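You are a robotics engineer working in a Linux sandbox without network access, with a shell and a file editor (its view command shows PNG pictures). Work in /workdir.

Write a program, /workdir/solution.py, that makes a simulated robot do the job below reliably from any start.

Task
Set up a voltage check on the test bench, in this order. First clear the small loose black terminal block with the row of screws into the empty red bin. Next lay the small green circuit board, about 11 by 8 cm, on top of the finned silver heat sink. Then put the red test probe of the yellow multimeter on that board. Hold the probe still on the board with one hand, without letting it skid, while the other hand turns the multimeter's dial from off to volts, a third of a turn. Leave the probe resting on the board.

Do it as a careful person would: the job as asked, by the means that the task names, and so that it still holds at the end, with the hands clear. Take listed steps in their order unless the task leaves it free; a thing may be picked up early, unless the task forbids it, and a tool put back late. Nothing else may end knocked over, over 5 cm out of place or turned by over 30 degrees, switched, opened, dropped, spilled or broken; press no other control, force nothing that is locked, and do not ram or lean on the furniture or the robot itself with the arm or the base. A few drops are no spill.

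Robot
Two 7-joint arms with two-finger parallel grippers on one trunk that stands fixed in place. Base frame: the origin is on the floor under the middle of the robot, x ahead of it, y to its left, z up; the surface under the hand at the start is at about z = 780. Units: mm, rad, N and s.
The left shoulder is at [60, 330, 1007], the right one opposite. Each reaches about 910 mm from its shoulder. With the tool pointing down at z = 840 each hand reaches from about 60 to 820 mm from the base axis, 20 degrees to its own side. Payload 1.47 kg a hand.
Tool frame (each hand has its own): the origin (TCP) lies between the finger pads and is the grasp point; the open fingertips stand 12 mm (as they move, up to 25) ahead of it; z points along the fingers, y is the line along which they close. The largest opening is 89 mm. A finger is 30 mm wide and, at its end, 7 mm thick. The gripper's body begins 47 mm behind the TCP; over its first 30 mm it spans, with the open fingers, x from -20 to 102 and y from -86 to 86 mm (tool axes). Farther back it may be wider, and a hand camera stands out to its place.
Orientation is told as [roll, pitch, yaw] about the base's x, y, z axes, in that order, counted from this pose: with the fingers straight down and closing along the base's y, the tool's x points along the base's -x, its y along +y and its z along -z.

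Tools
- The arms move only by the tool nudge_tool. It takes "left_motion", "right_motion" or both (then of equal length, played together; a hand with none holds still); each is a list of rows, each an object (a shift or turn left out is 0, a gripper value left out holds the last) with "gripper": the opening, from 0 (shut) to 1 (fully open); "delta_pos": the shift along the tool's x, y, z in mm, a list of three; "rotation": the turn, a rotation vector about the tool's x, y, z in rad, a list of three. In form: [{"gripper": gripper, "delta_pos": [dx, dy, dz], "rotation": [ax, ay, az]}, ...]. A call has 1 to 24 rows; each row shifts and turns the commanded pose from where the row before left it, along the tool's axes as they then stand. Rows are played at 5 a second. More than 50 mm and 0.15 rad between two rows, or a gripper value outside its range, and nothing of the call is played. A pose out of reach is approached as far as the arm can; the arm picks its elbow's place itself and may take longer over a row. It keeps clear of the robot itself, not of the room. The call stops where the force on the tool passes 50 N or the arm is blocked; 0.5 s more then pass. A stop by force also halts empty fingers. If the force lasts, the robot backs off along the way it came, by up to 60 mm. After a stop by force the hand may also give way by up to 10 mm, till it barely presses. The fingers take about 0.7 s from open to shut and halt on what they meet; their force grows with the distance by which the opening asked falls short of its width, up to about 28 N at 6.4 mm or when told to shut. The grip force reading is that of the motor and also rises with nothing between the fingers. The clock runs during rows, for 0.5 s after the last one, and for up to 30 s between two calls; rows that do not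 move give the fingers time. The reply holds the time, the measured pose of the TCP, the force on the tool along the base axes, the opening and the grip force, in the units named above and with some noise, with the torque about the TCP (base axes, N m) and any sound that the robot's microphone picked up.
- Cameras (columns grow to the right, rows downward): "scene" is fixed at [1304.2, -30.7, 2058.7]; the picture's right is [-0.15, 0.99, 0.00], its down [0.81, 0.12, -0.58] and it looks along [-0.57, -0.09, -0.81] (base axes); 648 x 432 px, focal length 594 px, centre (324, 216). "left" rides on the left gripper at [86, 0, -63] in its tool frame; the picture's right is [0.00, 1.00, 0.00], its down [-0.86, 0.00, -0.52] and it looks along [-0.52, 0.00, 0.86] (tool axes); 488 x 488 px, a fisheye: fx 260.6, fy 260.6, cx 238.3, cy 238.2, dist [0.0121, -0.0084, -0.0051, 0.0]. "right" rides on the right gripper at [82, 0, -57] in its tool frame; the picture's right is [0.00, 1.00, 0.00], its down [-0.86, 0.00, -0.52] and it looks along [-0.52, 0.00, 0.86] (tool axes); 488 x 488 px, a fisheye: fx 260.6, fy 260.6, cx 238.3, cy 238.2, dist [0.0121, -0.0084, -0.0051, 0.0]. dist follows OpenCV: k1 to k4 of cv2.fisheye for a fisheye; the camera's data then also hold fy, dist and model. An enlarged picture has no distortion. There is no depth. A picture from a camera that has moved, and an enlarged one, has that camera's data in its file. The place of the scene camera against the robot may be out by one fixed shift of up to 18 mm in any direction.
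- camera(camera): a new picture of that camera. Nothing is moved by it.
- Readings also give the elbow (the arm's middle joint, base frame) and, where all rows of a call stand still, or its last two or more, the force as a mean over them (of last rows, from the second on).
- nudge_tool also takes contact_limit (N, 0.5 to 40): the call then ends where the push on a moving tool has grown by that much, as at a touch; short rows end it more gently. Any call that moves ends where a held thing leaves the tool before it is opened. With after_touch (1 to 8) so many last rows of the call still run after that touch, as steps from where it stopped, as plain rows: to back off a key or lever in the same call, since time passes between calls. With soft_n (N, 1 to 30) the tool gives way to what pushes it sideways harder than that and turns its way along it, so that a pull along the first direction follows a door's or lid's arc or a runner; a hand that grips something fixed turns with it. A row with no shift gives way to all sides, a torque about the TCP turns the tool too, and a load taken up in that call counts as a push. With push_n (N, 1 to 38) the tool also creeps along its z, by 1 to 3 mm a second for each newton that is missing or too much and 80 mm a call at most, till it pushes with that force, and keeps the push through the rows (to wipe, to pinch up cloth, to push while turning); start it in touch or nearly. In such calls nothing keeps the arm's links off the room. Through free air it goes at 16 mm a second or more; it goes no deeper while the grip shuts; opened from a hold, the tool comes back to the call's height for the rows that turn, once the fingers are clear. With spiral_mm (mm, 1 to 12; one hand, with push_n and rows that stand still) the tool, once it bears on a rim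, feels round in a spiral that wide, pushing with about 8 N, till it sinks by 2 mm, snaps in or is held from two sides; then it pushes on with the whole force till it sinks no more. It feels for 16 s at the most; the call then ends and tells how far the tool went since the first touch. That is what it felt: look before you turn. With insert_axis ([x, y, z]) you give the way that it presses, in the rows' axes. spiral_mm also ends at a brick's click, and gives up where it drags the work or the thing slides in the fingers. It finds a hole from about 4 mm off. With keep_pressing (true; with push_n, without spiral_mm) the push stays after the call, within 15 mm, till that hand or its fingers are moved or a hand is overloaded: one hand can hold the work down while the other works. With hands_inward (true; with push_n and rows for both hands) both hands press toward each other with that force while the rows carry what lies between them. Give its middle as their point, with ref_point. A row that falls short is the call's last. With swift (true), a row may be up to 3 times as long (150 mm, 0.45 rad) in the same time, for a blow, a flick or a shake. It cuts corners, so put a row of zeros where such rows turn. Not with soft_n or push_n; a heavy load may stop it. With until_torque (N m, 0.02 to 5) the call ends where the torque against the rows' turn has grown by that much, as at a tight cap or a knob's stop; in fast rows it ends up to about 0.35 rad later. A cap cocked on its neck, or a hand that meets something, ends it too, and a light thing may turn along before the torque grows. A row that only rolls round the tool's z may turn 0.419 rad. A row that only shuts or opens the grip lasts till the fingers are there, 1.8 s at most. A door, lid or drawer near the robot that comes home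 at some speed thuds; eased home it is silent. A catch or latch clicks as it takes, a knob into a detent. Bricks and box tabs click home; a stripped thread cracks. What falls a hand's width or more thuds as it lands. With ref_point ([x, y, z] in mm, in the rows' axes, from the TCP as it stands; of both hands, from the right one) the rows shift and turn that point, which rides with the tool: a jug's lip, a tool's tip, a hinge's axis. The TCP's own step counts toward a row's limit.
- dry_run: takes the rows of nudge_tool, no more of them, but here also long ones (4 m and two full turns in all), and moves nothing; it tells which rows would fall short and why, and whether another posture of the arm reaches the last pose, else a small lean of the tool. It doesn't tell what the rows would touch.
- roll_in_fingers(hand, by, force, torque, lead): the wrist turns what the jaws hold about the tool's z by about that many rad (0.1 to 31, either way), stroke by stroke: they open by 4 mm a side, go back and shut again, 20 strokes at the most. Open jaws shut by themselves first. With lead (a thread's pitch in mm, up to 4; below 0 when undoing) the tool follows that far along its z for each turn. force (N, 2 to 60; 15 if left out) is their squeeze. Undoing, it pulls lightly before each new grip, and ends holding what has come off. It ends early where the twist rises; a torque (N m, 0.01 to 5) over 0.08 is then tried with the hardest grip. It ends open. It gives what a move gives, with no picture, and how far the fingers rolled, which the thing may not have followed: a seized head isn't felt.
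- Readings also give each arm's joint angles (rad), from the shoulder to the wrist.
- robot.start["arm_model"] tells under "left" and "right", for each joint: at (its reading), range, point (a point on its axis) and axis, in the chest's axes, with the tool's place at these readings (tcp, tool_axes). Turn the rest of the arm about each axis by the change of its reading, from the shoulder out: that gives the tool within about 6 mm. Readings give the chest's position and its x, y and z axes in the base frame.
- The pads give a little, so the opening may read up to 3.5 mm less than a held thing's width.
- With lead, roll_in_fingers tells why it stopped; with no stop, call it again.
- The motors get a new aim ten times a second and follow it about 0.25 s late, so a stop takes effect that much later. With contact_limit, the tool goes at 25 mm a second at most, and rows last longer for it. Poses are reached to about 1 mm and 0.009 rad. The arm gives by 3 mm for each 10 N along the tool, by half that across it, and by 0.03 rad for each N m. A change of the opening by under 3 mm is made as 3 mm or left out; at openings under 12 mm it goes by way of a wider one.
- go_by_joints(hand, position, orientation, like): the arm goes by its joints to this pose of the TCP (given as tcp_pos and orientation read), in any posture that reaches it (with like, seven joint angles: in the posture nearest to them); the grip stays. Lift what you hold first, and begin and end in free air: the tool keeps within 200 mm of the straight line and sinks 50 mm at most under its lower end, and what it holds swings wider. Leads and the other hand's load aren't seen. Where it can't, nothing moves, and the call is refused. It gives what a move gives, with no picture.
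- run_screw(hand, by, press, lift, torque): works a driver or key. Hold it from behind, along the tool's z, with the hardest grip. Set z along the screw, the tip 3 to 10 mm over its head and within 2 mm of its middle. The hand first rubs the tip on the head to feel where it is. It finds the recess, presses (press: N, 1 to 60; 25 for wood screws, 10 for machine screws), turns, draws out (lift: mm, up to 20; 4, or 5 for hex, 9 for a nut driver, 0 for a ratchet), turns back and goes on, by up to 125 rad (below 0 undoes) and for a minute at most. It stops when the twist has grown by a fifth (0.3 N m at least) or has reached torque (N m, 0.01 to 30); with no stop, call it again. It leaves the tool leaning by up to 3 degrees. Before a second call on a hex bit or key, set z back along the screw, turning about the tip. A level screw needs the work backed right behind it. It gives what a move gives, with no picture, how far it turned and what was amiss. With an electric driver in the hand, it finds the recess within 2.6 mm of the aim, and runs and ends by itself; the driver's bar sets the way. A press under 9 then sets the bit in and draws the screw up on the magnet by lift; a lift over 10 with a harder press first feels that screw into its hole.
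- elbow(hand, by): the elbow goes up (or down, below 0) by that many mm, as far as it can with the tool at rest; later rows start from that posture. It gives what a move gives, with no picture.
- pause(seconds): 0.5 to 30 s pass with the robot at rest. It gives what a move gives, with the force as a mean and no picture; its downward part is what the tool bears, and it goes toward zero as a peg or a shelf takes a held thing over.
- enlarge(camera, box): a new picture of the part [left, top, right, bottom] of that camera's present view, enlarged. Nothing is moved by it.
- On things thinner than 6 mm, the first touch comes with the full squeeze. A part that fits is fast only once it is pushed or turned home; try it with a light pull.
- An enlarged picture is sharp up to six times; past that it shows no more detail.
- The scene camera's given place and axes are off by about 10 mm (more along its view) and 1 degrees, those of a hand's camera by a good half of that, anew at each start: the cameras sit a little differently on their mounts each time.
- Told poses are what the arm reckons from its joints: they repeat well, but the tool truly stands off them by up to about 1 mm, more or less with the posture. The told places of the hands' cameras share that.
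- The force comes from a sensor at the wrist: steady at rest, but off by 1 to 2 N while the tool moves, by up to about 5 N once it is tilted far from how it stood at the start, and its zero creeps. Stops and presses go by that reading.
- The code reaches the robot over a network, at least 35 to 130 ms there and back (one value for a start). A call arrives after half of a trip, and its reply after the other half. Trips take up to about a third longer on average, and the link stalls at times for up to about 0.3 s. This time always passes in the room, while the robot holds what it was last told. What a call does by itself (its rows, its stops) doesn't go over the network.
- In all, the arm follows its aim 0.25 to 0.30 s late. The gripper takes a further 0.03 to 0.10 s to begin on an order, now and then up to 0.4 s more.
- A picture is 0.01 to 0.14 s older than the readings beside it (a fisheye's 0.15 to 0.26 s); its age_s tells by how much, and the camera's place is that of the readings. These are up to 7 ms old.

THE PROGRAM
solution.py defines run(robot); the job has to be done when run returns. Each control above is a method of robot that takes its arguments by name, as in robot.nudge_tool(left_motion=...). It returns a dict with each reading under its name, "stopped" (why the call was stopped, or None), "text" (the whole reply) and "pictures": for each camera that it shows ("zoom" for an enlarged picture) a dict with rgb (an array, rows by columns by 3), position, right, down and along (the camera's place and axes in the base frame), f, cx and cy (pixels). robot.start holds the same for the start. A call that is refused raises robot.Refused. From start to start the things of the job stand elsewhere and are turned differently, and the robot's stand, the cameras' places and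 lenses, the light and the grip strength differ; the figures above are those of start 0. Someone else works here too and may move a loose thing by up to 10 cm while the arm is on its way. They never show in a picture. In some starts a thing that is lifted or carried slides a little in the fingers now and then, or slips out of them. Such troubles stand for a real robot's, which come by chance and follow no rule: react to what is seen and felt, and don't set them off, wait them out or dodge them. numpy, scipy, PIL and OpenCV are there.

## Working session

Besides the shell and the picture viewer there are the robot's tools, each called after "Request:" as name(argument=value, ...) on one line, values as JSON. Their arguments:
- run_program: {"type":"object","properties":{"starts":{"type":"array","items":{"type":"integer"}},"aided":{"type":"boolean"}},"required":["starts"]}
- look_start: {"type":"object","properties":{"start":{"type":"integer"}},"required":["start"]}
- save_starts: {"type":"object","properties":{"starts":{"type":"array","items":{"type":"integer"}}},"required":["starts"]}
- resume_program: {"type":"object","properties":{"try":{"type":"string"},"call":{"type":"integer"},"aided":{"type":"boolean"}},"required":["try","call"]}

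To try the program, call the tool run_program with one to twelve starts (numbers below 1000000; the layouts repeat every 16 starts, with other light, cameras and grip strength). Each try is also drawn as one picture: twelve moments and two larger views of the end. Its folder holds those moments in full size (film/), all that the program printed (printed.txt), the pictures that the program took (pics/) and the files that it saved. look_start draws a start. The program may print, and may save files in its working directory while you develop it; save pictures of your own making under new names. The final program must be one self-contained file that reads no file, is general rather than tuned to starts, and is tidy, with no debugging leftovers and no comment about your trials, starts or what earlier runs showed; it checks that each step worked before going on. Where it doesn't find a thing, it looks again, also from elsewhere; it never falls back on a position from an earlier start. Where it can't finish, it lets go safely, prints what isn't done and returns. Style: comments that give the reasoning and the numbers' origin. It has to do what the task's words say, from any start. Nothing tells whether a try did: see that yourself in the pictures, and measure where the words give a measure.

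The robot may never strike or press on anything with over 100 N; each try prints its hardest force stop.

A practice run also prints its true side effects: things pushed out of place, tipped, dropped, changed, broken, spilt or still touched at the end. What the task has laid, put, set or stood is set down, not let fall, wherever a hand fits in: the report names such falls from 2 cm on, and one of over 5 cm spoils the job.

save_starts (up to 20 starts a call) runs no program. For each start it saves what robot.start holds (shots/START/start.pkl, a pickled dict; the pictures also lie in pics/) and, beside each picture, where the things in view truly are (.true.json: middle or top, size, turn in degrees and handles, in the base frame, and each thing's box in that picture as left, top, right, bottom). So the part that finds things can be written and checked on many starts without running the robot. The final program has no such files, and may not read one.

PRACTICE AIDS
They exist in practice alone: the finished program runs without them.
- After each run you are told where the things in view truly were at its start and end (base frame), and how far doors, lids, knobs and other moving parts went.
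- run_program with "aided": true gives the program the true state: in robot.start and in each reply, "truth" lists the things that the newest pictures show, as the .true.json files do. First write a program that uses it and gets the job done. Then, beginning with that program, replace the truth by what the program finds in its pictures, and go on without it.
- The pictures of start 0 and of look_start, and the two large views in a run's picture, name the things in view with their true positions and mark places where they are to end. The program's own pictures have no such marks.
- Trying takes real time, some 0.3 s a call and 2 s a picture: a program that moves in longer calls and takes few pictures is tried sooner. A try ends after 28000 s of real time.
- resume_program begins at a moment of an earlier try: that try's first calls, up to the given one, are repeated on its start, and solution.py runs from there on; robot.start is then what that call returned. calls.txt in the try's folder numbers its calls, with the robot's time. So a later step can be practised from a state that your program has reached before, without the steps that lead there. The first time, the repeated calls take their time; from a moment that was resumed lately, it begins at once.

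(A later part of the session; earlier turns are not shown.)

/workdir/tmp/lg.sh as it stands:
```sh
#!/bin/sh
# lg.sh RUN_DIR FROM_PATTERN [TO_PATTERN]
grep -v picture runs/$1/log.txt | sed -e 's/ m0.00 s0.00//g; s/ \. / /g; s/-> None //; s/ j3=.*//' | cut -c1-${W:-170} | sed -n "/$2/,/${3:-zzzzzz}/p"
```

Request:
run_program(starts=[200,216,232,248,204,220,195,199], aided=true)

```text
start 200: the program ran to its end; ended at 237 s after 117 calls; force stops 0; side effects: none; picture: runs/027_start200/film.png
truly, at the start (base frame, mm): terminal block middle [770.0, -223.0, 792.0], turned -177.0 degrees; red reject bin top [534.0, -514.0, 784.0], turned -82.0 degrees; control board middle [620.0, -210.0, 790.0], turned 0.0 degrees; heat sink middle [419.0, -185.0, 798.0], turned -43.0 degrees; test probe middle [635.0, 176.0, 787.0], turned 94.0 degrees; multimeter dial middle [463.0, 270.0, 833.0], turned to 0.0 degrees (shut 0.0, open 240.0); load bank handwheel middle [540.0, 133.0, 828.0], turned to 0.0 degrees (shut 0.0, open 180.0); multimeter middle [478.0, 274.0, 800.0], turned -78.0 degrees; parts bin middle [534.0, -514.0, 817.0], turned -82.0 degrees; bench breaker lever middle [650.0, 296.0, 877.0], turned to 60.0 degrees (shut 0.0, open 60.0); test probe middle [514.0, -26.0, 787.0], turned -85.0 degrees
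truly, at the end (base frame, mm): terminal block middle [534.0, -518.0, 796.0], turned 99.0 degrees; red reject bin top [534.0, -514.0, 784.0], turned -82.0 degrees; control board middle [419.0, -188.0, 826.0], turned 47.0 degrees; heat sink middle [419.0, -185.0, 798.0], turned -43.0 degrees; test probe middle [419.0, -188.0, 843.0], turned 4.0 degrees; multimeter dial middle [462.0, 269.0, 833.0], turned to 118.5 degrees (shut 0.0, open 240.0); bench breaker lever middle [650.0, 296.0, 877.0], turned to 60.0 degrees (shut 0.0, open 60.0); multimeter middle [477.0, 272.0, 800.0], turned -79.0 degrees; parts bin middle [534.0, -514.0, 817.0], turned -82.0 degrees; load bank handwheel middle [540.0, 133.0, 828.0], turned to 0.0 degrees (shut 0.0, open 180.0); probe lead middle [367.0, 168.0, 692.0]
truly, parts that move: multimeter dial turns from 0 (shut) to 240 (open) degrees: 0 at the start, 0 to 118.7 on the way, 118.5 at the end; load bank handwheel turns from 0 (shut) to 180 (open) degrees: 0 at the start, 0 to 0 on the way, 0 at the end; bench breaker lever turns from 0 (shut) to 60 (open) degrees: 60 at the start, 60 to 60 on the way, 60 at the end; meter box range dial turns from 0 (shut) to 240 (open) degrees: 0 at the start, 0 to 0 on the way, 0 at the end; meter box power switch turns from 0 (shut) to 60 (open) degrees: 60 at the start, 60 to 60 on the way, 60 at the end
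Done.
t=237 calls=117 pics=32 cpu=46

start 216: the program ran to its end; ended at 265 s after 132 calls; force stops 0; side effects: none; picture: runs/027_start216/film.png
truly, at the start (base frame, mm): terminal block middle [770.0, -223.0, 792.0], turned -177.0 degrees; red reject bin top [534.0, -514.0, 784.0], turned -82.0 degrees; control board middle [620.0, -210.0, 790.0], turned 0.0 degrees; heat sink middle [419.0, -185.0, 798.0], turned -43.0 degrees; test probe middle [635.0, 176.0, 787.0], turned 94.0 degrees; multimeter dial middle [463.0, 270.0, 833.0], turned to 0.0 degrees (shut 0.0, open 240.0); load bank handwheel middle [540.0, 133.0, 828.0], turned to 0.0 degrees (shut 0.0, open 180.0); multimeter middle [478.0, 274.0, 800.0], turned -78.0 degrees; test probe middle [514.0, -26.0, 787.0], turned -85.0 degrees; parts bin middle [534.0, -514.0, 817.0], turned -82.0 degrees; bench breaker lever middle [650.0, 296.0, 877.0], turned to 60.0 degrees (shut 0.0, open 60.0)
truly, at the end (base frame, mm): terminal block middle [535.0, -516.0, 796.0], turned 98.0 degrees; red reject bin top [534.0, -514.0, 784.0], turned -82.0 degrees; control board middle [420.0, -186.0, 826.0], turned 47.0 degrees; heat sink middle [419.0, -185.0, 798.0], turned -43.0 degrees; test probe middle [422.0, -184.0, 843.0], turned 5.0 degrees; multimeter dial middle [464.0, 270.0, 833.0], turned to 118.1 degrees (shut 0.0, open 240.0); bench breaker lever middle [650.0, 296.0, 877.0], turned to 60.0 degrees (shut 0.0, open 60.0); parts bin middle [534.0, -514.0, 817.0], turned -82.0 degrees; multimeter middle [479.0, 273.0, 800.0], turned -79.0 degrees; load bank handwheel middle [540.0, 133.0, 828.0], turned to 0.0 degrees (shut 0.0, open 180.0); bit case middle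 [680.0, 555.0, 794.0], turned -85.0 degrees; probe lead middle [367.0, 168.0, 693.0]
truly, parts that move: multimeter dial turns from 0 (shut) to 240 (open) degrees: 0 at the start, 0 to 118.2 on the way, 118.1 at the end; load bank handwheel turns from 0 (shut) to 180 (open) degrees: 0 at the start, 0 to 0 on the way, 0 at the end; bench breaker lever turns from 0 (shut) to 60 (open) degrees: 60 at the start, 60 to 60 on the way, 60 at the end; meter box range dial turns from 0 (shut) to 240 (open) degrees: 0 at the start, 0 to 0 on the way, 0 at the end; meter box power switch turns from 0 (shut) to 60 (open) degrees: 60 at the start, 60 to 60 on the way, 60 at the end
Setback: the fingers didn't get the terminal block as planned
Done.
t=265 calls=132 pics=35 cpu=58

start 232: the program ran to its end; ended at 280 s after 137 calls; force stops 0; side effects: none; picture: runs/027_start232/film.png
truly, at the start (base frame, mm): terminal block middle [770.0, -223.0, 792.0], turned -177.0 degrees; red reject bin top [534.0, -514.0, 784.0], turned -82.0 degrees; control board middle [620.0, -210.0, 790.0], turned 0.0 degrees; heat sink middle [419.0, -185.0, 798.0], turned -43.0 degrees; test probe middle [635.0, 176.0, 787.0], turned 94.0 degrees; multimeter dial middle [463.0, 271.0, 833.0], turned to 0.0 degrees (shut 0.0, open 240.0); load bank handwheel middle [540.0, 133.0, 828.0], turned to 0.0 degrees (shut 0.0, open 180.0); multimeter middle [478.0, 274.0, 800.0], turned -78.0 degrees; test probe middle [514.0, -26.0, 787.0], turned -85.0 degrees; probe lead middle [400.0, 157.0, 705.0]; bench breaker lever middle [650.0, 296.0, 877.0], turned to 60.0 degrees (shut 0.0, open 60.0); probe lead middle [368.0, 169.0, 693.0]; scope probe middle [618.0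, -105.0, 787.0], turned -82.0 degrees
truly, at the end (base frame, mm): terminal block middle [619.0, -537.0, 796.0], turned -58.0 degrees; red reject bin top [535.0, -514.0, 784.0], turned -82.0 degrees; control board middle [420.0, -183.0, 826.0], turned 47.0 degrees; heat sink middle [419.0, -185.0, 798.0], turned -43.0 degrees; test probe middle [423.0, -181.0, 843.0], turned 5.0 degrees; multimeter dial middle [462.0, 271.0, 833.0], turned to 118.3 degrees (shut 0.0, open 240.0); multimeter middle [477.0, 274.0, 800.0], turned -79.0 degrees; parts bin middle [535.0, -514.0, 817.0], turned -82.0 degrees; load bank handwheel middle [540.0, 133.0, 828.0], turned to 0.0 degrees (shut 0.0, open 180.0); probe lead middle [367.0, 168.0, 692.0]
truly, parts that move: multimeter dial turns from 0 (shut) to 240 (open) degrees: 0 at the start, 0 to 118.4 on the way, 118.3 at the end; load bank handwheel turns from 0 (shut) to 180 (open) degrees: 0 at the start, 0 to 0 on the way, 0 at the end; bench breaker lever turns from 0 (shut) to 60 (open) degrees: 60 at the start, 60 to 60 on the way, 60 at the end; meter box power switch turns from 0 (shut) to 60 (open) degrees: 60 at the start, 60 to 60 on the way, 60 at the end
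Setback: something slipped from the right hand
Done.
t=280 calls=137 pics=39 cpu=62

start 248: the program ran to its end; ended at 344 s after 179 calls; force stops 0; side effects: none; picture: runs/027_start248/film.png
truly, at the start (base frame, mm): terminal block middle [770.0, -223.0, 792.0], turned -177.0 degrees; red reject bin top [534.0, -514.0, 784.0], turned -82.0 degrees; control board middle [620.0, -210.0, 790.0], turned 0.0 degrees; heat sink middle [419.0, -185.0, 798.0], turned -43.0 degrees; test probe middle [635.0, 176.0, 787.0], turned 94.0 degrees; multimeter dial middle [463.0, 270.0, 833.0], turned to 0.0 degrees (shut 0.0, open 240.0); load bank handwheel middle [540.0, 133.0, 828.0], turned to 0.0 degrees (shut 0.0, open 180.0); multimeter middle [478.0, 274.0, 800.0], turned -78.0 degrees; test probe middle [514.0, -26.0, 787.0], turned -85.0 degrees; bench breaker lever middle [650.0, 296.0, 877.0], turned to 60.0 degrees (shut 0.0, open 60.0); probe lead middle [400.0, 156.0, 705.0]; probe lead middle [368.0, 169.0, 693.0]; parts bin middle [534.0, -514.0, 817.0], turned -82.0 degrees; scope probe middle [618.0, -106.0, 787.0], turned -82.0 degrees
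truly, at the end (base frame, mm): terminal block middle [533.0, -515.0, 796.0], turned -173.0 degrees; red reject bin top [534.0, -514.0, 784.0], turned -82.0 degrees; control board middle [419.0, -188.0, 826.0], turned 46.0 degrees; heat sink middle [419.0, -185.0, 798.0], turned -43.0 degrees; test probe middle [422.0, -188.0, 843.0], turned 3.0 degrees; multimeter dial middle [463.0, 269.0, 833.0], turned to 118.5 degrees (shut 0.0, open 240.0); bench breaker lever middle [650.0, 296.0, 877.0], turned to 60.0 degrees (shut 0.0, open 60.0); multimeter middle [477.0, 272.0, 800.0], turned -79.0 degrees; parts bin middle [534.0, -514.0, 817.0], turned -82.0 degrees; load bank handwheel middle [540.0, 133.0, 828.0], turned to 0.0 degrees (shut 0.0, open 180.0); probe lead middle [366.0, 168.0, 692.0]
truly, parts that move: multimeter dial turns from 0 (shut) to 240 (open) degrees: 0 at the start, 0 to 118.6 on the way, 118.5 at the end; load bank handwheel turns from 0 (shut) to 180 (open) degrees: 0 at the start, 0 to 0 on the way, 0 at the end; bench breaker lever turns from 0 (shut) to 60 (open) degrees: 60 at the start, 60 to 60 on the way, 60 at the end
Setback: the terminal block isn't seen where it was
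Setback: something slipped from the right hand
Setback: something slipped from the right hand
Done.
t=344 calls=179 pics=49 cpu=88

start 204: the program ran to its end; ended at 218 s after 116 calls; force stops 0; side effects: none; picture: runs/027_start204/film.png
truly, at the start (base frame, mm): terminal block middle [692.0, -430.0, 792.0], turned -53.0 degrees; red reject bin top [502.0, -580.0, 784.0], turned 30.0 degrees; control board middle [620.0, -260.0, 790.0], turned 0.0 degrees; heat sink middle [445.0, -230.0, 798.0], turned -57.0 degrees; test probe middle [506.0, 32.0, 788.0], turned 12.0 degrees; multimeter dial middle [463.0, 220.0, 833.0], turned to 0.0 degrees (shut 0.0, open 240.0); load bank handwheel middle [540.0, 83.0, 828.0], turned to 0.0 degrees (shut 0.0, open 180.0); test probe middle [515.0, -76.0, 787.0], turned -85.0 degrees; multimeter middle [478.0, 224.0, 800.0], turned -78.0 degrees; bench breaker lever middle [650.0, 246.0, 877.0], turned to 60.0 degrees (shut 0.0, open 60.0); scope probe middle [618.0, -156.0, 787.0], turned -82.0 degrees; scope lead middle [803.0, -12.0, 919.0]; parts bin middle [502.0, -580.0, 817.0], turned 30.0 degrees; hook-up wire middle [733.0, -71.0, 783.0]; probe lead middle [367.0, 119.0, 693.0]; meter box power switch middle [894.0, -12.0, 1100.0], turned to 60.0 degrees (shut 0.0, open 60.0)
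truly, at the end (base frame, mm): terminal block middle [505.0, -580.0, 796.0], turned 0.0 degrees; red reject bin top [502.0, -580.0, 784.0], turned 30.0 degrees; control board middle [445.0, -232.0, 826.0], turned 34.0 degrees; heat sink middle [445.0, -230.0, 798.0], turned -57.0 degrees; test probe middle [445.0, -230.0, 843.0], turned -54.0 degrees; multimeter dial middle [462.0, 219.0, 833.0], turned to 118.4 degrees (shut 0.0, open 240.0); parts bin middle [502.0, -580.0, 817.0], turned 30.0 degrees; bench breaker lever middle [650.0, 246.0, 877.0], turned to 60.0 degrees (shut 0.0, open 60.0); multimeter middle [477.0, 221.0, 800.0], turned -79.0 degrees; load bank handwheel middle [540.0, 83.0, 828.0], turned to 0.0 degrees (shut 0.0, open 180.0); bit case middle [680.0, 505.0, 794.0], turned -85.0 degrees; probe lead middle [365.0, 110.0, 694.0]
truly, parts that move: multimeter dial turns from 0 (shut) to 240 (open) degrees: 0 at the start, 0 to 118.5 on the way, 118.4 at the end; load bank handwheel turns from 0 (shut) to 180 (open) degrees: 0 at the start, 0 to 0 on the way, 0 at the end; bench breaker lever turns from 0 (shut) to 60 (open) degrees: 60 at the start, 60 to 60 on the way, 60 at the end; meter box power switch turns from 0 (shut) to 60 (open) degrees: 60 at the start, 60 to 60 on the way, 60 at the end; meter box range dial turns from 0 (shut) to 240 (open) degrees: 0 at the start, 0 to 0 on the way, 0 at the end
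Done.
t=218 calls=116 pics=33 cpu=45

start 220: the program ran to its end; ended at 252 s after 127 calls; force stops 0; side effects: none; picture: runs/027_start220/film.png
truly, at the start (base frame, mm): terminal block middle [692.0, -430.0, 792.0], turned -53.0 degrees; red reject bin top [502.0, -580.0, 784.0], turned 30.0 degrees; control board middle [620.0, -260.0, 790.0], turned 0.0 degrees; heat sink middle [445.0, -230.0, 798.0], turned -57.0 degrees; test probe middle [506.0, 32.0, 788.0], turned 12.0 degrees; multimeter dial middle [463.0, 220.0, 833.0], turned to 0.0 degrees (shut 0.0, open 240.0); parts bin middle [502.0, -580.0, 817.0], turned 30.0 degrees; load bank handwheel middle [540.0, 83.0, 828.0], turned to 0.0 degrees (shut 0.0, open 180.0); test probe middle [515.0, -76.0, 787.0], turned -85.0 degrees; multimeter middle [478.0, 224.0, 800.0], turned -78.0 degrees
truly, at the end (base frame, mm): terminal block middle [506.0, -580.0, 796.0], turned 1.0 degrees; red reject bin top [502.0, -580.0, 784.0], turned 30.0 degrees; control board middle [445.0, -232.0, 826.0], turned 33.0 degrees; heat sink middle [445.0, -230.0, 798.0], turned -57.0 degrees; test probe middle [447.0, -242.0, 843.0], turned -67.0 degrees; multimeter dial middle [461.0, 219.0, 833.0], turned to 117.7 degrees (shut 0.0, open 240.0); parts bin middle [502.0, -580.0, 817.0], turned 30.0 degrees; multimeter middle [475.0, 221.0, 800.0], turned -80.0 degrees; load bank handwheel middle [540.0, 83.0, 828.0], turned to 0.0 degrees (shut 0.0, open 180.0); bit case middle [680.0, 505.0, 794.0], turned -85.0 degrees; probe lead middle [368.0, 114.0, 693.0]
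truly, parts that move: multimeter dial turns from 0 (shut) to 240 (open) degrees: 0 at the start, 0 to 117.9 on the way, 117.7 at the end; load bank handwheel turns from 0 (shut) to 180 (open) degrees: 0 at the start, 0 to 0 on the way, 0 at the end; bench breaker lever turns from 0 (shut) to 60 (open) degrees: 60 at the start, 60 to 60 on the way, 60 at the end; meter box range dial turns from 0 (shut) to 240 (open) degrees: 0 at the start, 0 to 0 on the way, 0 at the end; meter box power switch turns from 0 (shut) to 60 (open) degrees: 60 at the start, 60 to 60 on the way, 60 at the end
Setback: the terminal block isn't seen where it was
Done.
t=252 calls=127 pics=35 cpu=57

start 195: the program ran to its end; ended at 347 s after 178 calls; force stops 0; side effects: none; picture: runs/027_start195/film.png
truly, at the start (base frame, mm): terminal block middle [779.0, -365.0, 792.0], turned -11.0 degrees; red reject bin top [545.0, -496.0, 784.0], turned 70.0 degrees; control board middle [640.0, -217.0, 790.0], turned -2.0 degrees; heat sink middle [459.0, -196.0, 798.0], turned -105.0 degrees; test probe middle [686.0, 130.0, 787.0], turned 20.0 degrees; multimeter dial middle [463.0, 271.0, 833.0], turned to 0.0 degrees (shut 0.0, open 240.0); load bank handwheel middle [540.0, 133.0, 828.0], turned to 0.0 degrees (shut 0.0, open 180.0); test probe middle [514.0, -26.0, 787.0], turned -85.0 degrees
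truly, at the end (base frame, mm): terminal block middle [547.0, -490.0, 796.0], turned 70.0 degrees; red reject bin top [542.0, -495.0, 784.0], turned 70.0 degrees; control board middle [460.0, -195.0, 826.0], turned -15.0 degrees; heat sink middle [459.0, -196.0, 798.0], turned -105.0 degrees; test probe middle [464.0, -202.0, 843.0], turned -65.0 degrees; multimeter dial middle [463.0, 271.0, 833.0], turned to 118.5 degrees (shut 0.0, open 240.0); parts bin middle [542.0, -495.0, 817.0], turned 70.0 degrees; bench breaker lever middle [650.0, 296.0, 877.0], turned to 60.0 degrees (shut 0.0, open 60.0); multimeter middle [477.0, 273.0, 800.0], turned -79.0 degrees; load bank handwheel middle [540.0, 133.0, 828.0], turned to 0.0 degrees (shut 0.0, open 180.0); bit case middle [680.0, 555.0, 794.0], turned -85.0 degrees; probe lead middle [367.0, 168.0, 693.0]
truly, parts that move: multimeter dial turns from 0 (shut) to 240 (open) degrees: 0 at the start, 0 to 118.7 on the way, 118.5 at the end; load bank handwheel turns from 0 (shut) to 180 (open) degrees: 0 at the start, 0 to 0 on the way, 0 at the end; bench breaker lever turns from 0 (shut) to 60 (open) degrees: 60 at the start, 60 to 60 on the way, 60 at the end; meter box range dial turns from 0 (shut) to 240 (open) degrees: 0 at the start, 0 to 0 on the way, 0 at the end; meter box power switch turns from 0 (shut) to 60 (open) degrees: 60 at the start, 60 to 60 on the way, 60 at the end
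Setback: the terminal block isn't seen where it was
Setback: something slipped from the right hand
Setback: something slipped from the right hand
Done.
t=347 calls=178 pics=50 cpu=85

start 199: the program ran to its end; ended at 221 s after 115 calls; force stops 0; side effects: none; picture: runs/027_start199/film.png
truly, at the start (base frame, mm): terminal block middle [572.0, -349.0, 792.0], turned 3.0 degrees; red reject bin top [456.0, -554.0, 784.0], turned 43.0 degrees; control board middle [620.0, -260.0, 790.0], turned 0.0 degrees; heat sink middle [439.0, -221.0, 798.0], turned 159.0 degrees; test probe middle [711.0, 79.0, 787.0], turned 34.0 degrees; multimeter dial middle [463.0, 220.0, 833.0], turned to 0.0 degrees (shut 0.0, open 240.0); load bank handwheel middle [540.0, 83.0, 828.0], turned to 0.0 degrees (shut 0.0, open 180.0); test probe middle [514.0, -76.0, 787.0], turned -85.0 degrees; parts bin middle [456.0, -554.0, 817.0], turned 43.0 degrees; scope probe middle [618.0, -156.0, 787.0], turned -82.0 degrees; multimeter middle [478.0, 224.0, 800.0], turned -78.0 degrees
truly, at the end (base frame, mm): terminal block middle [457.0, -554.0, 796.0], turned -48.0 degrees; red reject bin top [456.0, -554.0, 784.0], turned 43.0 degrees; control board middle [441.0, -221.0, 826.0], turned 69.0 degrees; heat sink middle [439.0, -221.0, 798.0], turned 159.0 degrees; test probe middle [442.0, -226.0, 843.0], turned -57.0 degrees; multimeter dial middle [462.0, 221.0, 833.0], turned to 118.4 degrees (shut 0.0, open 240.0); parts bin middle [456.0, -554.0, 817.0], turned 43.0 degrees; bench breaker lever middle [650.0, 246.0, 877.0], turned to 60.0 degrees (shut 0.0, open 60.0); multimeter middle [476.0, 224.0, 800.0], turned -79.0 degrees; load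 bank handwheel middle [540.0, 83.0, 828.0], turned to 0.0 degrees (shut 0.0, open 180.0); bit case middle [680.0, 505.0, 794.0], turned -85.0 degrees; probe lead middle [367.0, 118.0, 692.0]
truly, parts that move: multimeter dial turns from 0 (shut) to 240 (open) degrees: 0 at the start, 0 to 118.4 on the way, 118.4 at the end; load bank handwheel turns from 0 (shut) to 180 (open) degrees: 0 at the start, 0 to 0 on the way, 0 at the end; bench breaker lever turns from 0 (shut) to 60 (open) degrees: 60 at the start, 60 to 60 on the way, 60 at the end; meter box range dial turns from 0 (shut) to 240 (open) degrees: 0 at the start, 0 to 0 on the way, 0 at the end; meter box power switch turns from 0 (shut) to 60 (open) degrees: 60 at the start, 60 to 60 on the way, 60 at the end
Done.
t=220 calls=115 pics=32 cpu=44
```

```bash
cd /workdir; ls; wc -l src/*.py; cat build.sh; W=150 tmp/lg.sh 027_start232 STOP | head -60
```

```text
build.sh
data
pics
runs
shots
solution.py
src
src_v1
src_v2
src_v3
src_v4
start0
tmp
   47 src/a_head.py
  216 src/b_camera.py
   42 src/c_gripper.py
  293 src/d_things.py
   79 src/e_clutter.py
  175 src/f_arm.py
  271 src/g_plan.py
  547 src/h_job.py
 1670 total
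#!/bin/sh
# ./build.sh [dbg] : concatenates src/ into solution.py (dbg appends the tracing)
cd /workdir; cat src/*.py > solution.py
[ "$1" = dbg ] && cat tmp/dbg.py >> solution.py
[ -n "$2" ] && cat "$2" >> solution.py
python3 -c "import ast;ast.parse(open('solution.py').read())"
  78.0 #32 STOP stopped in row 18 (right hand): the held thing left the tool; the commanded pose is now the measured one
  78.0 #32 aim [right bin block(535,-515,784,-82)] !! something slipped from the right hand
  79.6 #33 set_fingers [49] right at (574,-462,929.4,113,10) o48.8 F[ 0.4 -0.1  0.1]
  82.1 #36 plan_move [block [left right]] -> [P(8.5 right G(t180 l17 s-34 k15 o48) block(535,-515,784,-82)) True] 
 101.2 #47 fallen block(618,-534,788,123 m0.47 s1.00) TRUE [619, -537, 796] -58 cpu 3
 101.2 #47 fallen block*(618,-533,796,123 m0.88 s1.00) TRUE [619, -537, 796] -58 cpu 2
 101.2 #47 find [block right] -> block*(616,-536,780,123 m0.55 s1.00) TRUE [619, -537, 796] -58
 101.2 #48 plan_move [block [left right]] -> [P(5.7 right G(t0 l17 s24 k30 o70) block(537,-530,784,98)) True] 
 126.5 #59 fallen block(618,-535,786,123 m0.47 s1.00) TRUE [619, -537, 796] -58 cpu 3
 126.5 #59 fallen block*(619,-536,792,123 m0.92 s1.00) TRUE [619, -537, 796] -58 cpu 2
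 126.5 #59 find [block right] -> block*(616,-535,780,123 m0.73 s1.00) TRUE [619, -537, 796] -58
 126.5 #60 plan_move [block [right]] -> [P(6.0 right G(t0 l17 s24 k30 o60) block(537,-530,784,98)) True] 
 126.5 #61 plan_move [board [left right]] -> [P(0.9 right G(t180 l0 s0 k0 o89) board(419,-184,816,47)) True] 
 138.2 #63 find [board right] -> board(619,-209,780,-0 m0.76 s1.00) TRUE [620, -210, 790] 0
 138.2 #64 plan_move [board [right]] -> [P(0.9 right G(t180 l0 s0 k0 o89) board(419,-184,816,47)) True] 
 138.2 #64 drag_clear [right board] -> False 
 141.8 #66 confirm [board right] -> True board(619,-209,780,-0 m0.80 s1.00)
 146.1 #68 feel [(619,-209,801.1,180,-0) 4] -> False right at (620,-210,801.5,180,-0) o88.8 F[ 0.2  0.  -0.1]
 147.5 #69 set_fingers [0] right at (620,-209,801.8,180,0) o75.1 F[ 1.  -0.1  1.8]
 148.8 #70 lift [right] 
 152.5 #72 confirm [sink right] -> True sink(417,-184,780,46 m0.40 s0.50)
 152.5 #72 aim [right sink board(419,-184,816,47)] -> board(419,-184,816,47) 
 152.5 #72 set_down board(419,-184,816,47) G(t180 l0 s0 k0 o89) sag 26 z 837.1
 157.0 #74 feel [(419,-184,853.1,-133,-0) 4] -> False right at (420,-184,852.6,-133,-0) o75.1 F[ 0.4 -0.3 -1. ]
 159.7 #75 feel [(419,-184,829.1,-133,-0) 2] -> True right at (420,-183,837.6,-133,0) o75.1 F[ 0.2 -0.4  0.2]
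 161.1 #76 set_fingers [88.8] right at (420,-183,837.6,-133,0) o88.8 F[ 0.2  0.  -0.2]
 163.7 #79 find [board right] -> board(419,-182,816,47 m0.85 s1.00) TRUE [420, -183, 826] 47
 170.5 #81 unfold [] right
 170.5 #82 plan_move [probe [left right]] -> [P(19.0 left G(t0 l0 s24 k-15 o34) probe(412,-183,836,5)) True] 
 174.9 #84 find [probe left] -> probe(636,163,780,94 m0.83 s1.00) TRUE [635, 176, 787] 94
 174.9 #85 plan_move [probe [left]] -> [P(18.6 left G(t0 l-10 s34 k-30 o55) probe(412,-183,836,5)) True] 
 174.9 #85 best_drag [18.0 (634,188,817.7,-176,0) .] [   8. -120.    0.] cpu 0.1
 174.9 #85 drag_clear [left probe] -> False 
 181.1 #87 confirm [probe left] -> False probe(638,165,780,95 m0.19 s1.00)
 181.1 #87 bare_share 0.00
 185.0 #89 feel [(634,198,810.1,64,-10) 4] -> False left at (634,199,809.1,64,-10) o54.9 F[-0.1 -0.1  0.1]
 186.6 #90 set_fingers [0] left at (635,199,809.4,64,-10) o13.3 F[-0.1 -0.1  0.8]
 186.6 #91 bare_share 0.00
 191.7 #93 feel [(691,178,817.4,64,-10) 5] -> False left at (691,178,816.6,64,-10) o13.3 F[-0.2  0.  -0.4]
 191.7 #93 lift [left] 
 198.1 #96 confirm [board left] -> True board(420,-183,816,47 m0.79 s1.00)
 198.1 #96 aim [left board probe(412,-183,836,5)] -> probe(413,-183,836,5) 
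 198.1 #96 set_down probe(413,-183,836,5) G(t0 l-10 s34 k-30 o55) sag 75 z 866.1
 205.1 #98 feel [(448,-180,882.1,5,-10) 4] -> False left at (449,-180,881.9,5,-10) o12.7 F[0.2 0.  0.1]
 208.1 #99 feel [(448,-180,858.1,5,-10) 2] -> True left at (449,-180,865.4,5,-10) o13.3 F[-0.1  0.   0.3]
 209.5 #100 set_fingers [36] left at (449,-180,865.4,5,-10) o36.0 F[0.  0.  0.2]
 212.4 #103 find [board left] -> board(419,-184,816,47 m0.80 s1.00) TRUE [420, -183, 826] 47
 212.4 #104 find [probe left] -> probe(411,-183,836,5 m0.84 s1.00) TRUE [423, -182, 843] 5
 224.0 #107 find [probe right] -> probe(409,-182,836,6 m0.71 s1.00) TRUE [423, -182, 843] 5
 227.1 #109 confirm [probe right] -> True probe(409,-182,836,5 m0.68 s1.00)
 231.1 #111 feel [(409,-182,863.8,-175,-0) 4] -> False right at (410,-181,863.3,-175,-0) o35.6 F[ 0.3 -0.2 -0.3]
 232.5 #112 set_fingers [0] right at (410,-181,863.2,-175,-0) o13.3 F[ 0.2 -0.2 -0.2]
 232.5 #113 bare_share 0.00
 236.5 #115 probe_is_held [] -> True 
 241.4 #117 find [multimeter left] -> multimeter(477,274,780,13 m0.63 s1.00) TRUE [478, 274, 800] -78
 241.4 #118 read_dial [] -> [dial(462,271,822,132) 119.7] 
 243.3 #119 probe_is_held [] -> True 
 245.5 #121 confirm [multimeter left] -> True multimeter(477,273,780,12 m0.57 s1.00)
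 250.0 #123 feel [(463,270,849.9,162,-0) 4] -> False left at (462,270,849.8,162,-0) o60.8 F[0.1 0.  0.3]
 251.7 #124 set_fingers [0] left at (462,270,850.0,162,-0) o39.3 F[ 0.2 -0.1  0.3]
```

```bash
cd /workdir; cat src/a_head.py src/b_camera.py src/c_gripper.py
```

```text
"""Voltage check on the test bench: block into the bin, board onto the heat sink,
red probe onto the board, and the dial to volts while the probe is held there.

Units are mm, N and degrees unless a name says otherwise; places are in the base frame.
"""
from collections import Counter
from dataclasses import dataclass, field, replace
from functools import cache, cached_property
from itertools import combinations, cycle, product

import cv2
import numpy as np
from scipy import ndimage, optimize
from scipy.spatial.transform import Rotation

BENCH = 780.0  # height of the bench top, from the robot's description
UP = np.array([0.0, 0.0, 1.0])


def direction(degrees):
    return np.array([np.cos(np.radians(degrees)), np.sin(np.radians(degrees)), 0])


def wrap(degrees, period=360):
    return (degrees + period / 2) % period - period / 2


def rotation(yaw, pitch=0.0, roll=0.0):
    return Rotation.from_euler("ZYX", [yaw, pitch, roll], degrees=True).as_matrix()


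def angles(axes):
    """Yaw, pitch and roll of a rotation matrix."""
    return np.degrees(np.arctan2([axes[1, 0], -axes[2, 0], axes[2, 1]], [axes[0, 0], np.hypot(*axes[2, 1:]), axes[2, 2]]))


def ramp(value, zero, one):
    return np.clip((value - zero) / (one - zero), 0, 1)


def climb(score, start, steps):
    """The nearest maximum of `score`, sought with first steps of the given sizes; a size of 0 keeps that value."""
    ways = np.diag(steps)[np.flatnonzero(steps)]
    simplex = np.eye(len(ways) + 1, len(ways), -1)
    found = optimize.minimize(lambda u: -score(start + u @ ways), simplex[0], method="Nelder-Mead",
                              options=dict(initial_simplex=simplex, xatol=0.03, fatol=1e-4))
    return start + found.x @ ways


# ----------------------------------------------------------------------------- cameras

FISHEYE_EDGE = 1.05  # rad off its axis; the image circle ends just beyond


class Grid:
    """A level raster over the bench: rows run along x, columns along y."""

    def __init__(self, low, high, step):
        self.low, self.step = np.array(low, float), step
        axes = [np.arange(a, b, step) for a, b in zip(low, high)]
        self.xy = np.stack(np.meshgrid(*axes, indexing="ij"), -1).astype(np.float32)
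        self.shape = self.xy.shape[:2]

    def at(self, z):
        return np.dstack([self.xy, np.full(self.shape, z, np.float32)])

    def cell(self, xy):
        return (np.asarray(xy)[..., :2] - self.low) / self.step

    def place(self, cell):
        return self.low + np.asarray(cell) * self.step


class View:
    """One picture of a hand camera. `mount` is that camera's correction, shared by all its
    pictures: a shift (mm) and a rotation vector (rad) in the camera's axes. `load` is the
    thing in the hand, if any."""

    def __init__(self, picture, mount, tcp, tool_axes, opening, load=None):
        self.rgb = np.ascontiguousarray(picture["rgb"])
        self.mount, self.tcp, self.tool_axes, self.opening, self.load = mount, tcp, tool_axes, opening, load
        self.told_place = np.array(picture["position"], float)
        told = np.column_stack([picture[k] for k in ("right", "down", "along")])
        self.told_axes = Rotation.from_matrix(told).as_matrix()
        self.focal = np.array([picture["f"], picture.get("fy", picture["f"])])
        self.centre = np.array([picture["cx"], picture["cy"]])
        self.dist = picture["dist"] if picture.get("model") == "fisheye" else None

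    def pose(self, mount=None):
        mount = self.mount if mount is None else mount
        return (self.told_place + self.told_axes @ mount[:3],
                self.told_axes @ Rotation.from_rotvec(mount[3:]).as_matrix())

    def spread(self, angle):
        """How far from the picture's centre a ray at that angle lands, in focal lengths."""
        return np.tan(angle) if self.dist is None else angle * np.polyval([*self.dist[::-1], 1], angle ** 2)

    def project(self, points):
        """Pixels (column, row) of base-frame points."""
        place, axes = self.pose()
        q = (points - place) @ axes
        radius = np.hypot(q[..., 0], q[..., 1]) + 1e-9
        angle = np.arctan2(radius, q[..., 2])
        spread = self.spread(np.minimum(angle, 1.4))
        return (self.centre + self.focal * q[..., :2] * (spread / radius)[..., None]).astype(np.float32)

    def sample(self, image, points):
        """Values of a per-pixel image at base-frame points; zero outside the picture."""
        pixels = self.project(points).reshape(-1, 2)
        width = min(len(pixels), 4096)  # remap takes its list in the shape of a picture
        values = cv2.remap(image, np.resize(pixels, (-(-len(pixels) // width), width, 2)), None, cv2.INTER_LINEAR)
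        return values.reshape(-1, *image.shape[2:])[:len(pixels)].reshape(points.shape[:-1] + image.shape[2:])

    @cached_property
    def rays(self):
        """Direction of every second pixel, in the camera's axes."""
        rows, cols = self.rgb.shape[:2]
        flat = (np.dstack(np.meshgrid(np.arange(0, cols, 2), np.arange(0, rows, 2))) + 0.5 - self.centre) / self.focal
        spread = np.linalg.norm(flat, axis=-1) + 1e-9
        angles = np.linspace(0, 1.4, 141)
        angle = np.interp(spread, self.spread(angles), angles)
        return np.dstack([flat * (np.sin(angle) / spread)[..., None], np.cos(angle)])

    def per_pixel(self, per_ray):
        return cv2.resize(per_ray.astype(np.float32), self.rgb.shape[1::-1], interpolation=cv2.INTER_NEAREST)

    def misses(self, boxes, origin, axes, margin):
        """1 for the pixels that look past all these boxes, which are given in that frame."""
        eye, eye_axes = self.pose()
        eye, inverse, past = (eye - origin) @ axes, 1 / (self.rays @ (eye_axes.T @ axes) + 1e-12), True
        for low, high in boxes:
            a, b = (low - margin - eye) * inverse, (high + margin - eye) * inverse
            past &= np.maximum(np.minimum(a, b).max(-1), 0) > np.maximum(a, b).min(-1)
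        return self.per_pixel(past)

    def beside(self, thing, margin=5):
        """1 for the pixels that look past a thing."""
        return self.misses([thing.kind.box], thing.foot, thing.axes, margin)

    @cached_property
    def clear(self):
        """1 where the picture shows the room, 0 where the camera's own gripper or its load is."""
        return (self.per_pixel(self.rays[..., 2] > np.cos(FISHEYE_EDGE)) * (self.beside(self.load) if self.load else 1)
                * self.misses(gripper_boxes(self.opening, with_camera=False), self.tcp, self.tool_axes, 1))

    @cached_property
    def colours(self):
        """The colour classes as layers, and `clear` as the last one."""
        return np.dstack(colour_maps(self.rgb) + [self.clear]).astype(np.float32)


def fit_fingers(views):
    """Shifts the mount till the open fingers' known outline lies on their outline in the
    pictures. Returns the contrast found along it (about 0.5 when it fits)."""
    edges = [((-12, 44.4, 10.4), (10, 44.4, 10.4), (0, 0, 1)),  # from, to, outward; tool axes
             ((-15.3, 44.4, -22), (-15.3, 44.4, 8), (-1, 0, 0)),
             ((15, 51.6, -4), (15, 51.6, 8), (0, 1, 0)),
             ((15, 52.9, -25), (15, 52.9, -9), (0, 1, 0)),
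             ((15, 46.5, 10.2), (15, 50, 10.2), (0, 0, 1))]
    view, mirrors = views[0], np.array([[[1, 1, 1]], [[1, -1, 1]]])
    outline = (np.vstack([np.linspace(a, b, 8) for a, b, _ in edges]) * mirrors).reshape(-1, 3)
    outward = (np.repeat([n for _, _, n in edges], 8, axis=0) * mirrors).reshape(-1, 3)
    outline, outward = view.tcp + outline @ view.tool_axes.T, outward @ view.tool_axes.T
    # The black fingers stay put in every picture while the room behind them changes.
    light = np.mean([v.rgb.max(-1) for v in views], 0).astype(np.float32)
    light = np.minimum(light / np.median(light), 1)

    def contrast(shift, image, gap):
        view.mount[:3] = shift
        return float(np.mean(view.sample(image, outline + gap * outward) - view.sample(image, outline - gap * outward)))

    blurred = cv2.GaussianBlur(light, (0, 0), 3)
    steps = np.arange(-15, 16, 3.0)
    shift = max(product(steps, steps, steps), key=lambda s: contrast(s, blurred, 3))
    for image, gap in ((blurred, 2.5), (cv2.GaussianBlur(light, (0, 0), 1), 0.8)):
        shift = climb(lambda s: contrast(s, image, gap), shift, [gap] * 3)
    return contrast(shift, light, 2.5)


def match_on_bench(first, second, grid, reach):
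    """Places where two views, both laid flat on the bench plane, show the same detail."""
    flats, masks = [], []
    for view in (first, second):
        grey = cv2.cvtColor(view.rgb, cv2.COLOR_RGB2GRAY).astype(np.float32)
        flat = view.sample(grey, grid.at(BENCH))
        # Band-pass: grain and glare differ between views, scratches and edges don't.
        flats.append(cv2.GaussianBlur(flat, (0, 0), 0.8) - cv2.GaussianBlur(flat, (0, 0), 4))
        seen = view.sample(view.clear, grid.at(BENCH)) > 0.99
        near = np.linalg.norm(grid.xy - view.pose()[0][:2], axis=-1) < 380
        masks.append(ndimage.binary_erosion(seen & near, iterations=14))
    half = 9
    both = masks[0] & masks[1]
    rim = half + reach + 1
    both[:rim] = both[-rim:] = both[:, :rim] = both[:, -rim:] = False
    corners = cv2.goodFeaturesToTrack(np.arcsinh(flats[0] / 3), 400, 0.005, 9,
                                      mask=both.astype(np.uint8), blockSize=9)
    pairs = []
    for col, row in np.zeros((0, 2), int) if corners is None else corners[:, 0].astype(int):
        patch = flats[0][row - half:row + half + 1, col - half:col + half + 1]
        area = flats[1][row - rim + 1:row + rim, col - rim + 1:col + rim]
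        score = cv2.matchTemplate(area, patch, cv2.TM_CCOEFF_NORMED)
        r, c = np.unravel_index(score.argmax(), score.shape)
        if score[r, c] > 0.72 and 0 < r < 2 * reach and 0 < c < 2 * reach:
            shift = [r - reach + peak_offset(score[r - 1:r + 2, c]),
                     c - reach + peak_offset(score[r, c - 1:c + 2])]
            pairs.append([grid.place([row, col]), grid.place(np.add([row, col], shift))])
    return np.array(pairs).reshape(-1, 2, 2)


def peak_offset(three):
    """Where the parabola through three samples peaks, counted from the middle one."""
    return 0.5 * (three[0] - three[2]) / min(three[0] - 2 * three[1] + three[2], -1e-9)


def calibrate(views, grid):
    """Finds the shared mount correction of a hand's views; False if the fingers don't show.

    The mount is off by several mm, about as much as the jaws clear the board by. The
    fingers pin the camera near the TCP. Its turn, which counts farther off, follows
    from details on the bench: they must land at the same place from every view.
    """
    mount = views[0].mount
    mount[:] = 0
    if fit_fingers(views) < 0.2:
        return False

    def tcp_seen(guess):
        place, axes = views[0].pose(guess)
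        return (views[0].tcp - place) @ axes

    anchor, sights = tcp_seen(mount), []
    for pair in combinations(views, 2):
        spots = match_on_bench(*pair, grid, 9)
        rays = [(np.c_[spots[:, k], np.full(len(spots), BENCH)] - view.pose()[0]) @ view.pose()[1]
                for k, view in enumerate(pair)]
        sights.append((pair, rays))

    def gaps(guess):
        """Per detail, the gap across and along the way that its height would shift it."""
        found = []
        for pair, rays in sights:
            hits, slopes = [], []
            for view, ray in zip(pair, rays):
                place, axes = view.pose(guess)
                ray = ray @ axes.T
                slopes.append(ray[:, :2] / ray[:, 2:])
                hits.append(place[:2] + slopes[-1] * (BENCH - place[2]))
            way, gap = slopes[0] - slopes[1], hits[0] - hits[1]
            way /= np.linalg.norm(way, axis=1, keepdims=True)
            found += [way[:, 0] * gap[:, 1] - way[:, 1] * gap[:, 0], 0.3 * (way * gap).sum(1)]
        return np.concatenate(found)

    def misfit(guess, scale):
        # Stray matches count little; the fingers are good to 0.3 mm, the mount's turn to 0.008 rad.
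        gap = gaps(guess) / scale
        return np.r_[0.5 * np.sign(gap) * np.sqrt(np.log1p(gap ** 2)),
                     (tcp_seen(guess) - anchor) / 0.3, guess[3:] / 0.008]

    for scale in (3, 1):
        mount[:] = optimize.least_squares(misfit, mount.copy(), x_scale=[1] * 3 + [0.01] * 3, args=(scale,)).x
    for view in views:
        view.__dict__.pop("clear", None)
    return True


# ----------------------------------------------------------------------------- the hand's shape

FULL_OPENING = 88.8


def tip_ahead(opening):
    """How far the fingertips stand ahead of the TCP; they swing on 12 to 25 mm arcs."""
    return float(np.interp(opening, [0, 25, 44, 60, 75, FULL_OPENING], [24.2, 24.7, 23.6, 21.2, 17.1, 12.1]))


def gripper_boxes(opening, with_camera=True):
    """The hand as boxes (low corner, high corner) in tool axes, measured from its outline."""
    tip, gap = tip_ahead(opening), opening / 2
    knuckle = 0.36 * opening + 56
    right_side = [((-15, gap, tip - 8), (15, gap + 7, tip)),
                  ((-15, gap, tip - 42), (15, gap + 8, tip - 8)),
                  ((-9, gap, tip - 42), (9, gap + 14, tip - 8)),
                  ((-15, gap - 3, tip - 52), (15, gap + 22, tip - 42)),
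                  ((-15, gap - 12, tip - 62), (15, (gap + 22 + knuckle) / 2, tip - 52)),
                  ((-10, gap - 20, -90), (10, knuckle, tip - 62))]
    boxes = right_side + [((a[0], -b[1], a[2]), (b[0], -a[1], b[2])) for a, b in right_side]
    boxes += [((-21, -53, -80), (21, 53, -47)), ((-36, -54, -250), (34, 54, -80))]
    if with_camera:
        boxes += [((72, -17, -100), (112, 17, -47)), ((30, -8, -135), (80, 8, -85)),
                  ((-62, -55, -125), (-30, 55, -76))]
    return [(np.array(low, float), np.array(high, float)) for low, high in boxes]


def box_surface(low, high, step):
    """Points at most `step` apart all over a box's faces."""
    axes = [np.linspace(a, b, max(2, int(np.ceil((b - a) / step)) + 1)) for a, b in zip(low, high)]
    points = np.stack(np.meshgrid(*axes, indexing="ij"), -1).reshape(-1, 3)
    return points[((points == low) | (points == high)).any(1)]


@cache
def hand_surface(opening):
    """Points on the part of the hand that can meet things on the bench, in tool axes."""
    points = np.vstack([box_surface(low, high, 6 if high[2] > -45 else 10) for low, high in gripper_boxes(opening)])
    return points[points[:, 2] > -190]
```

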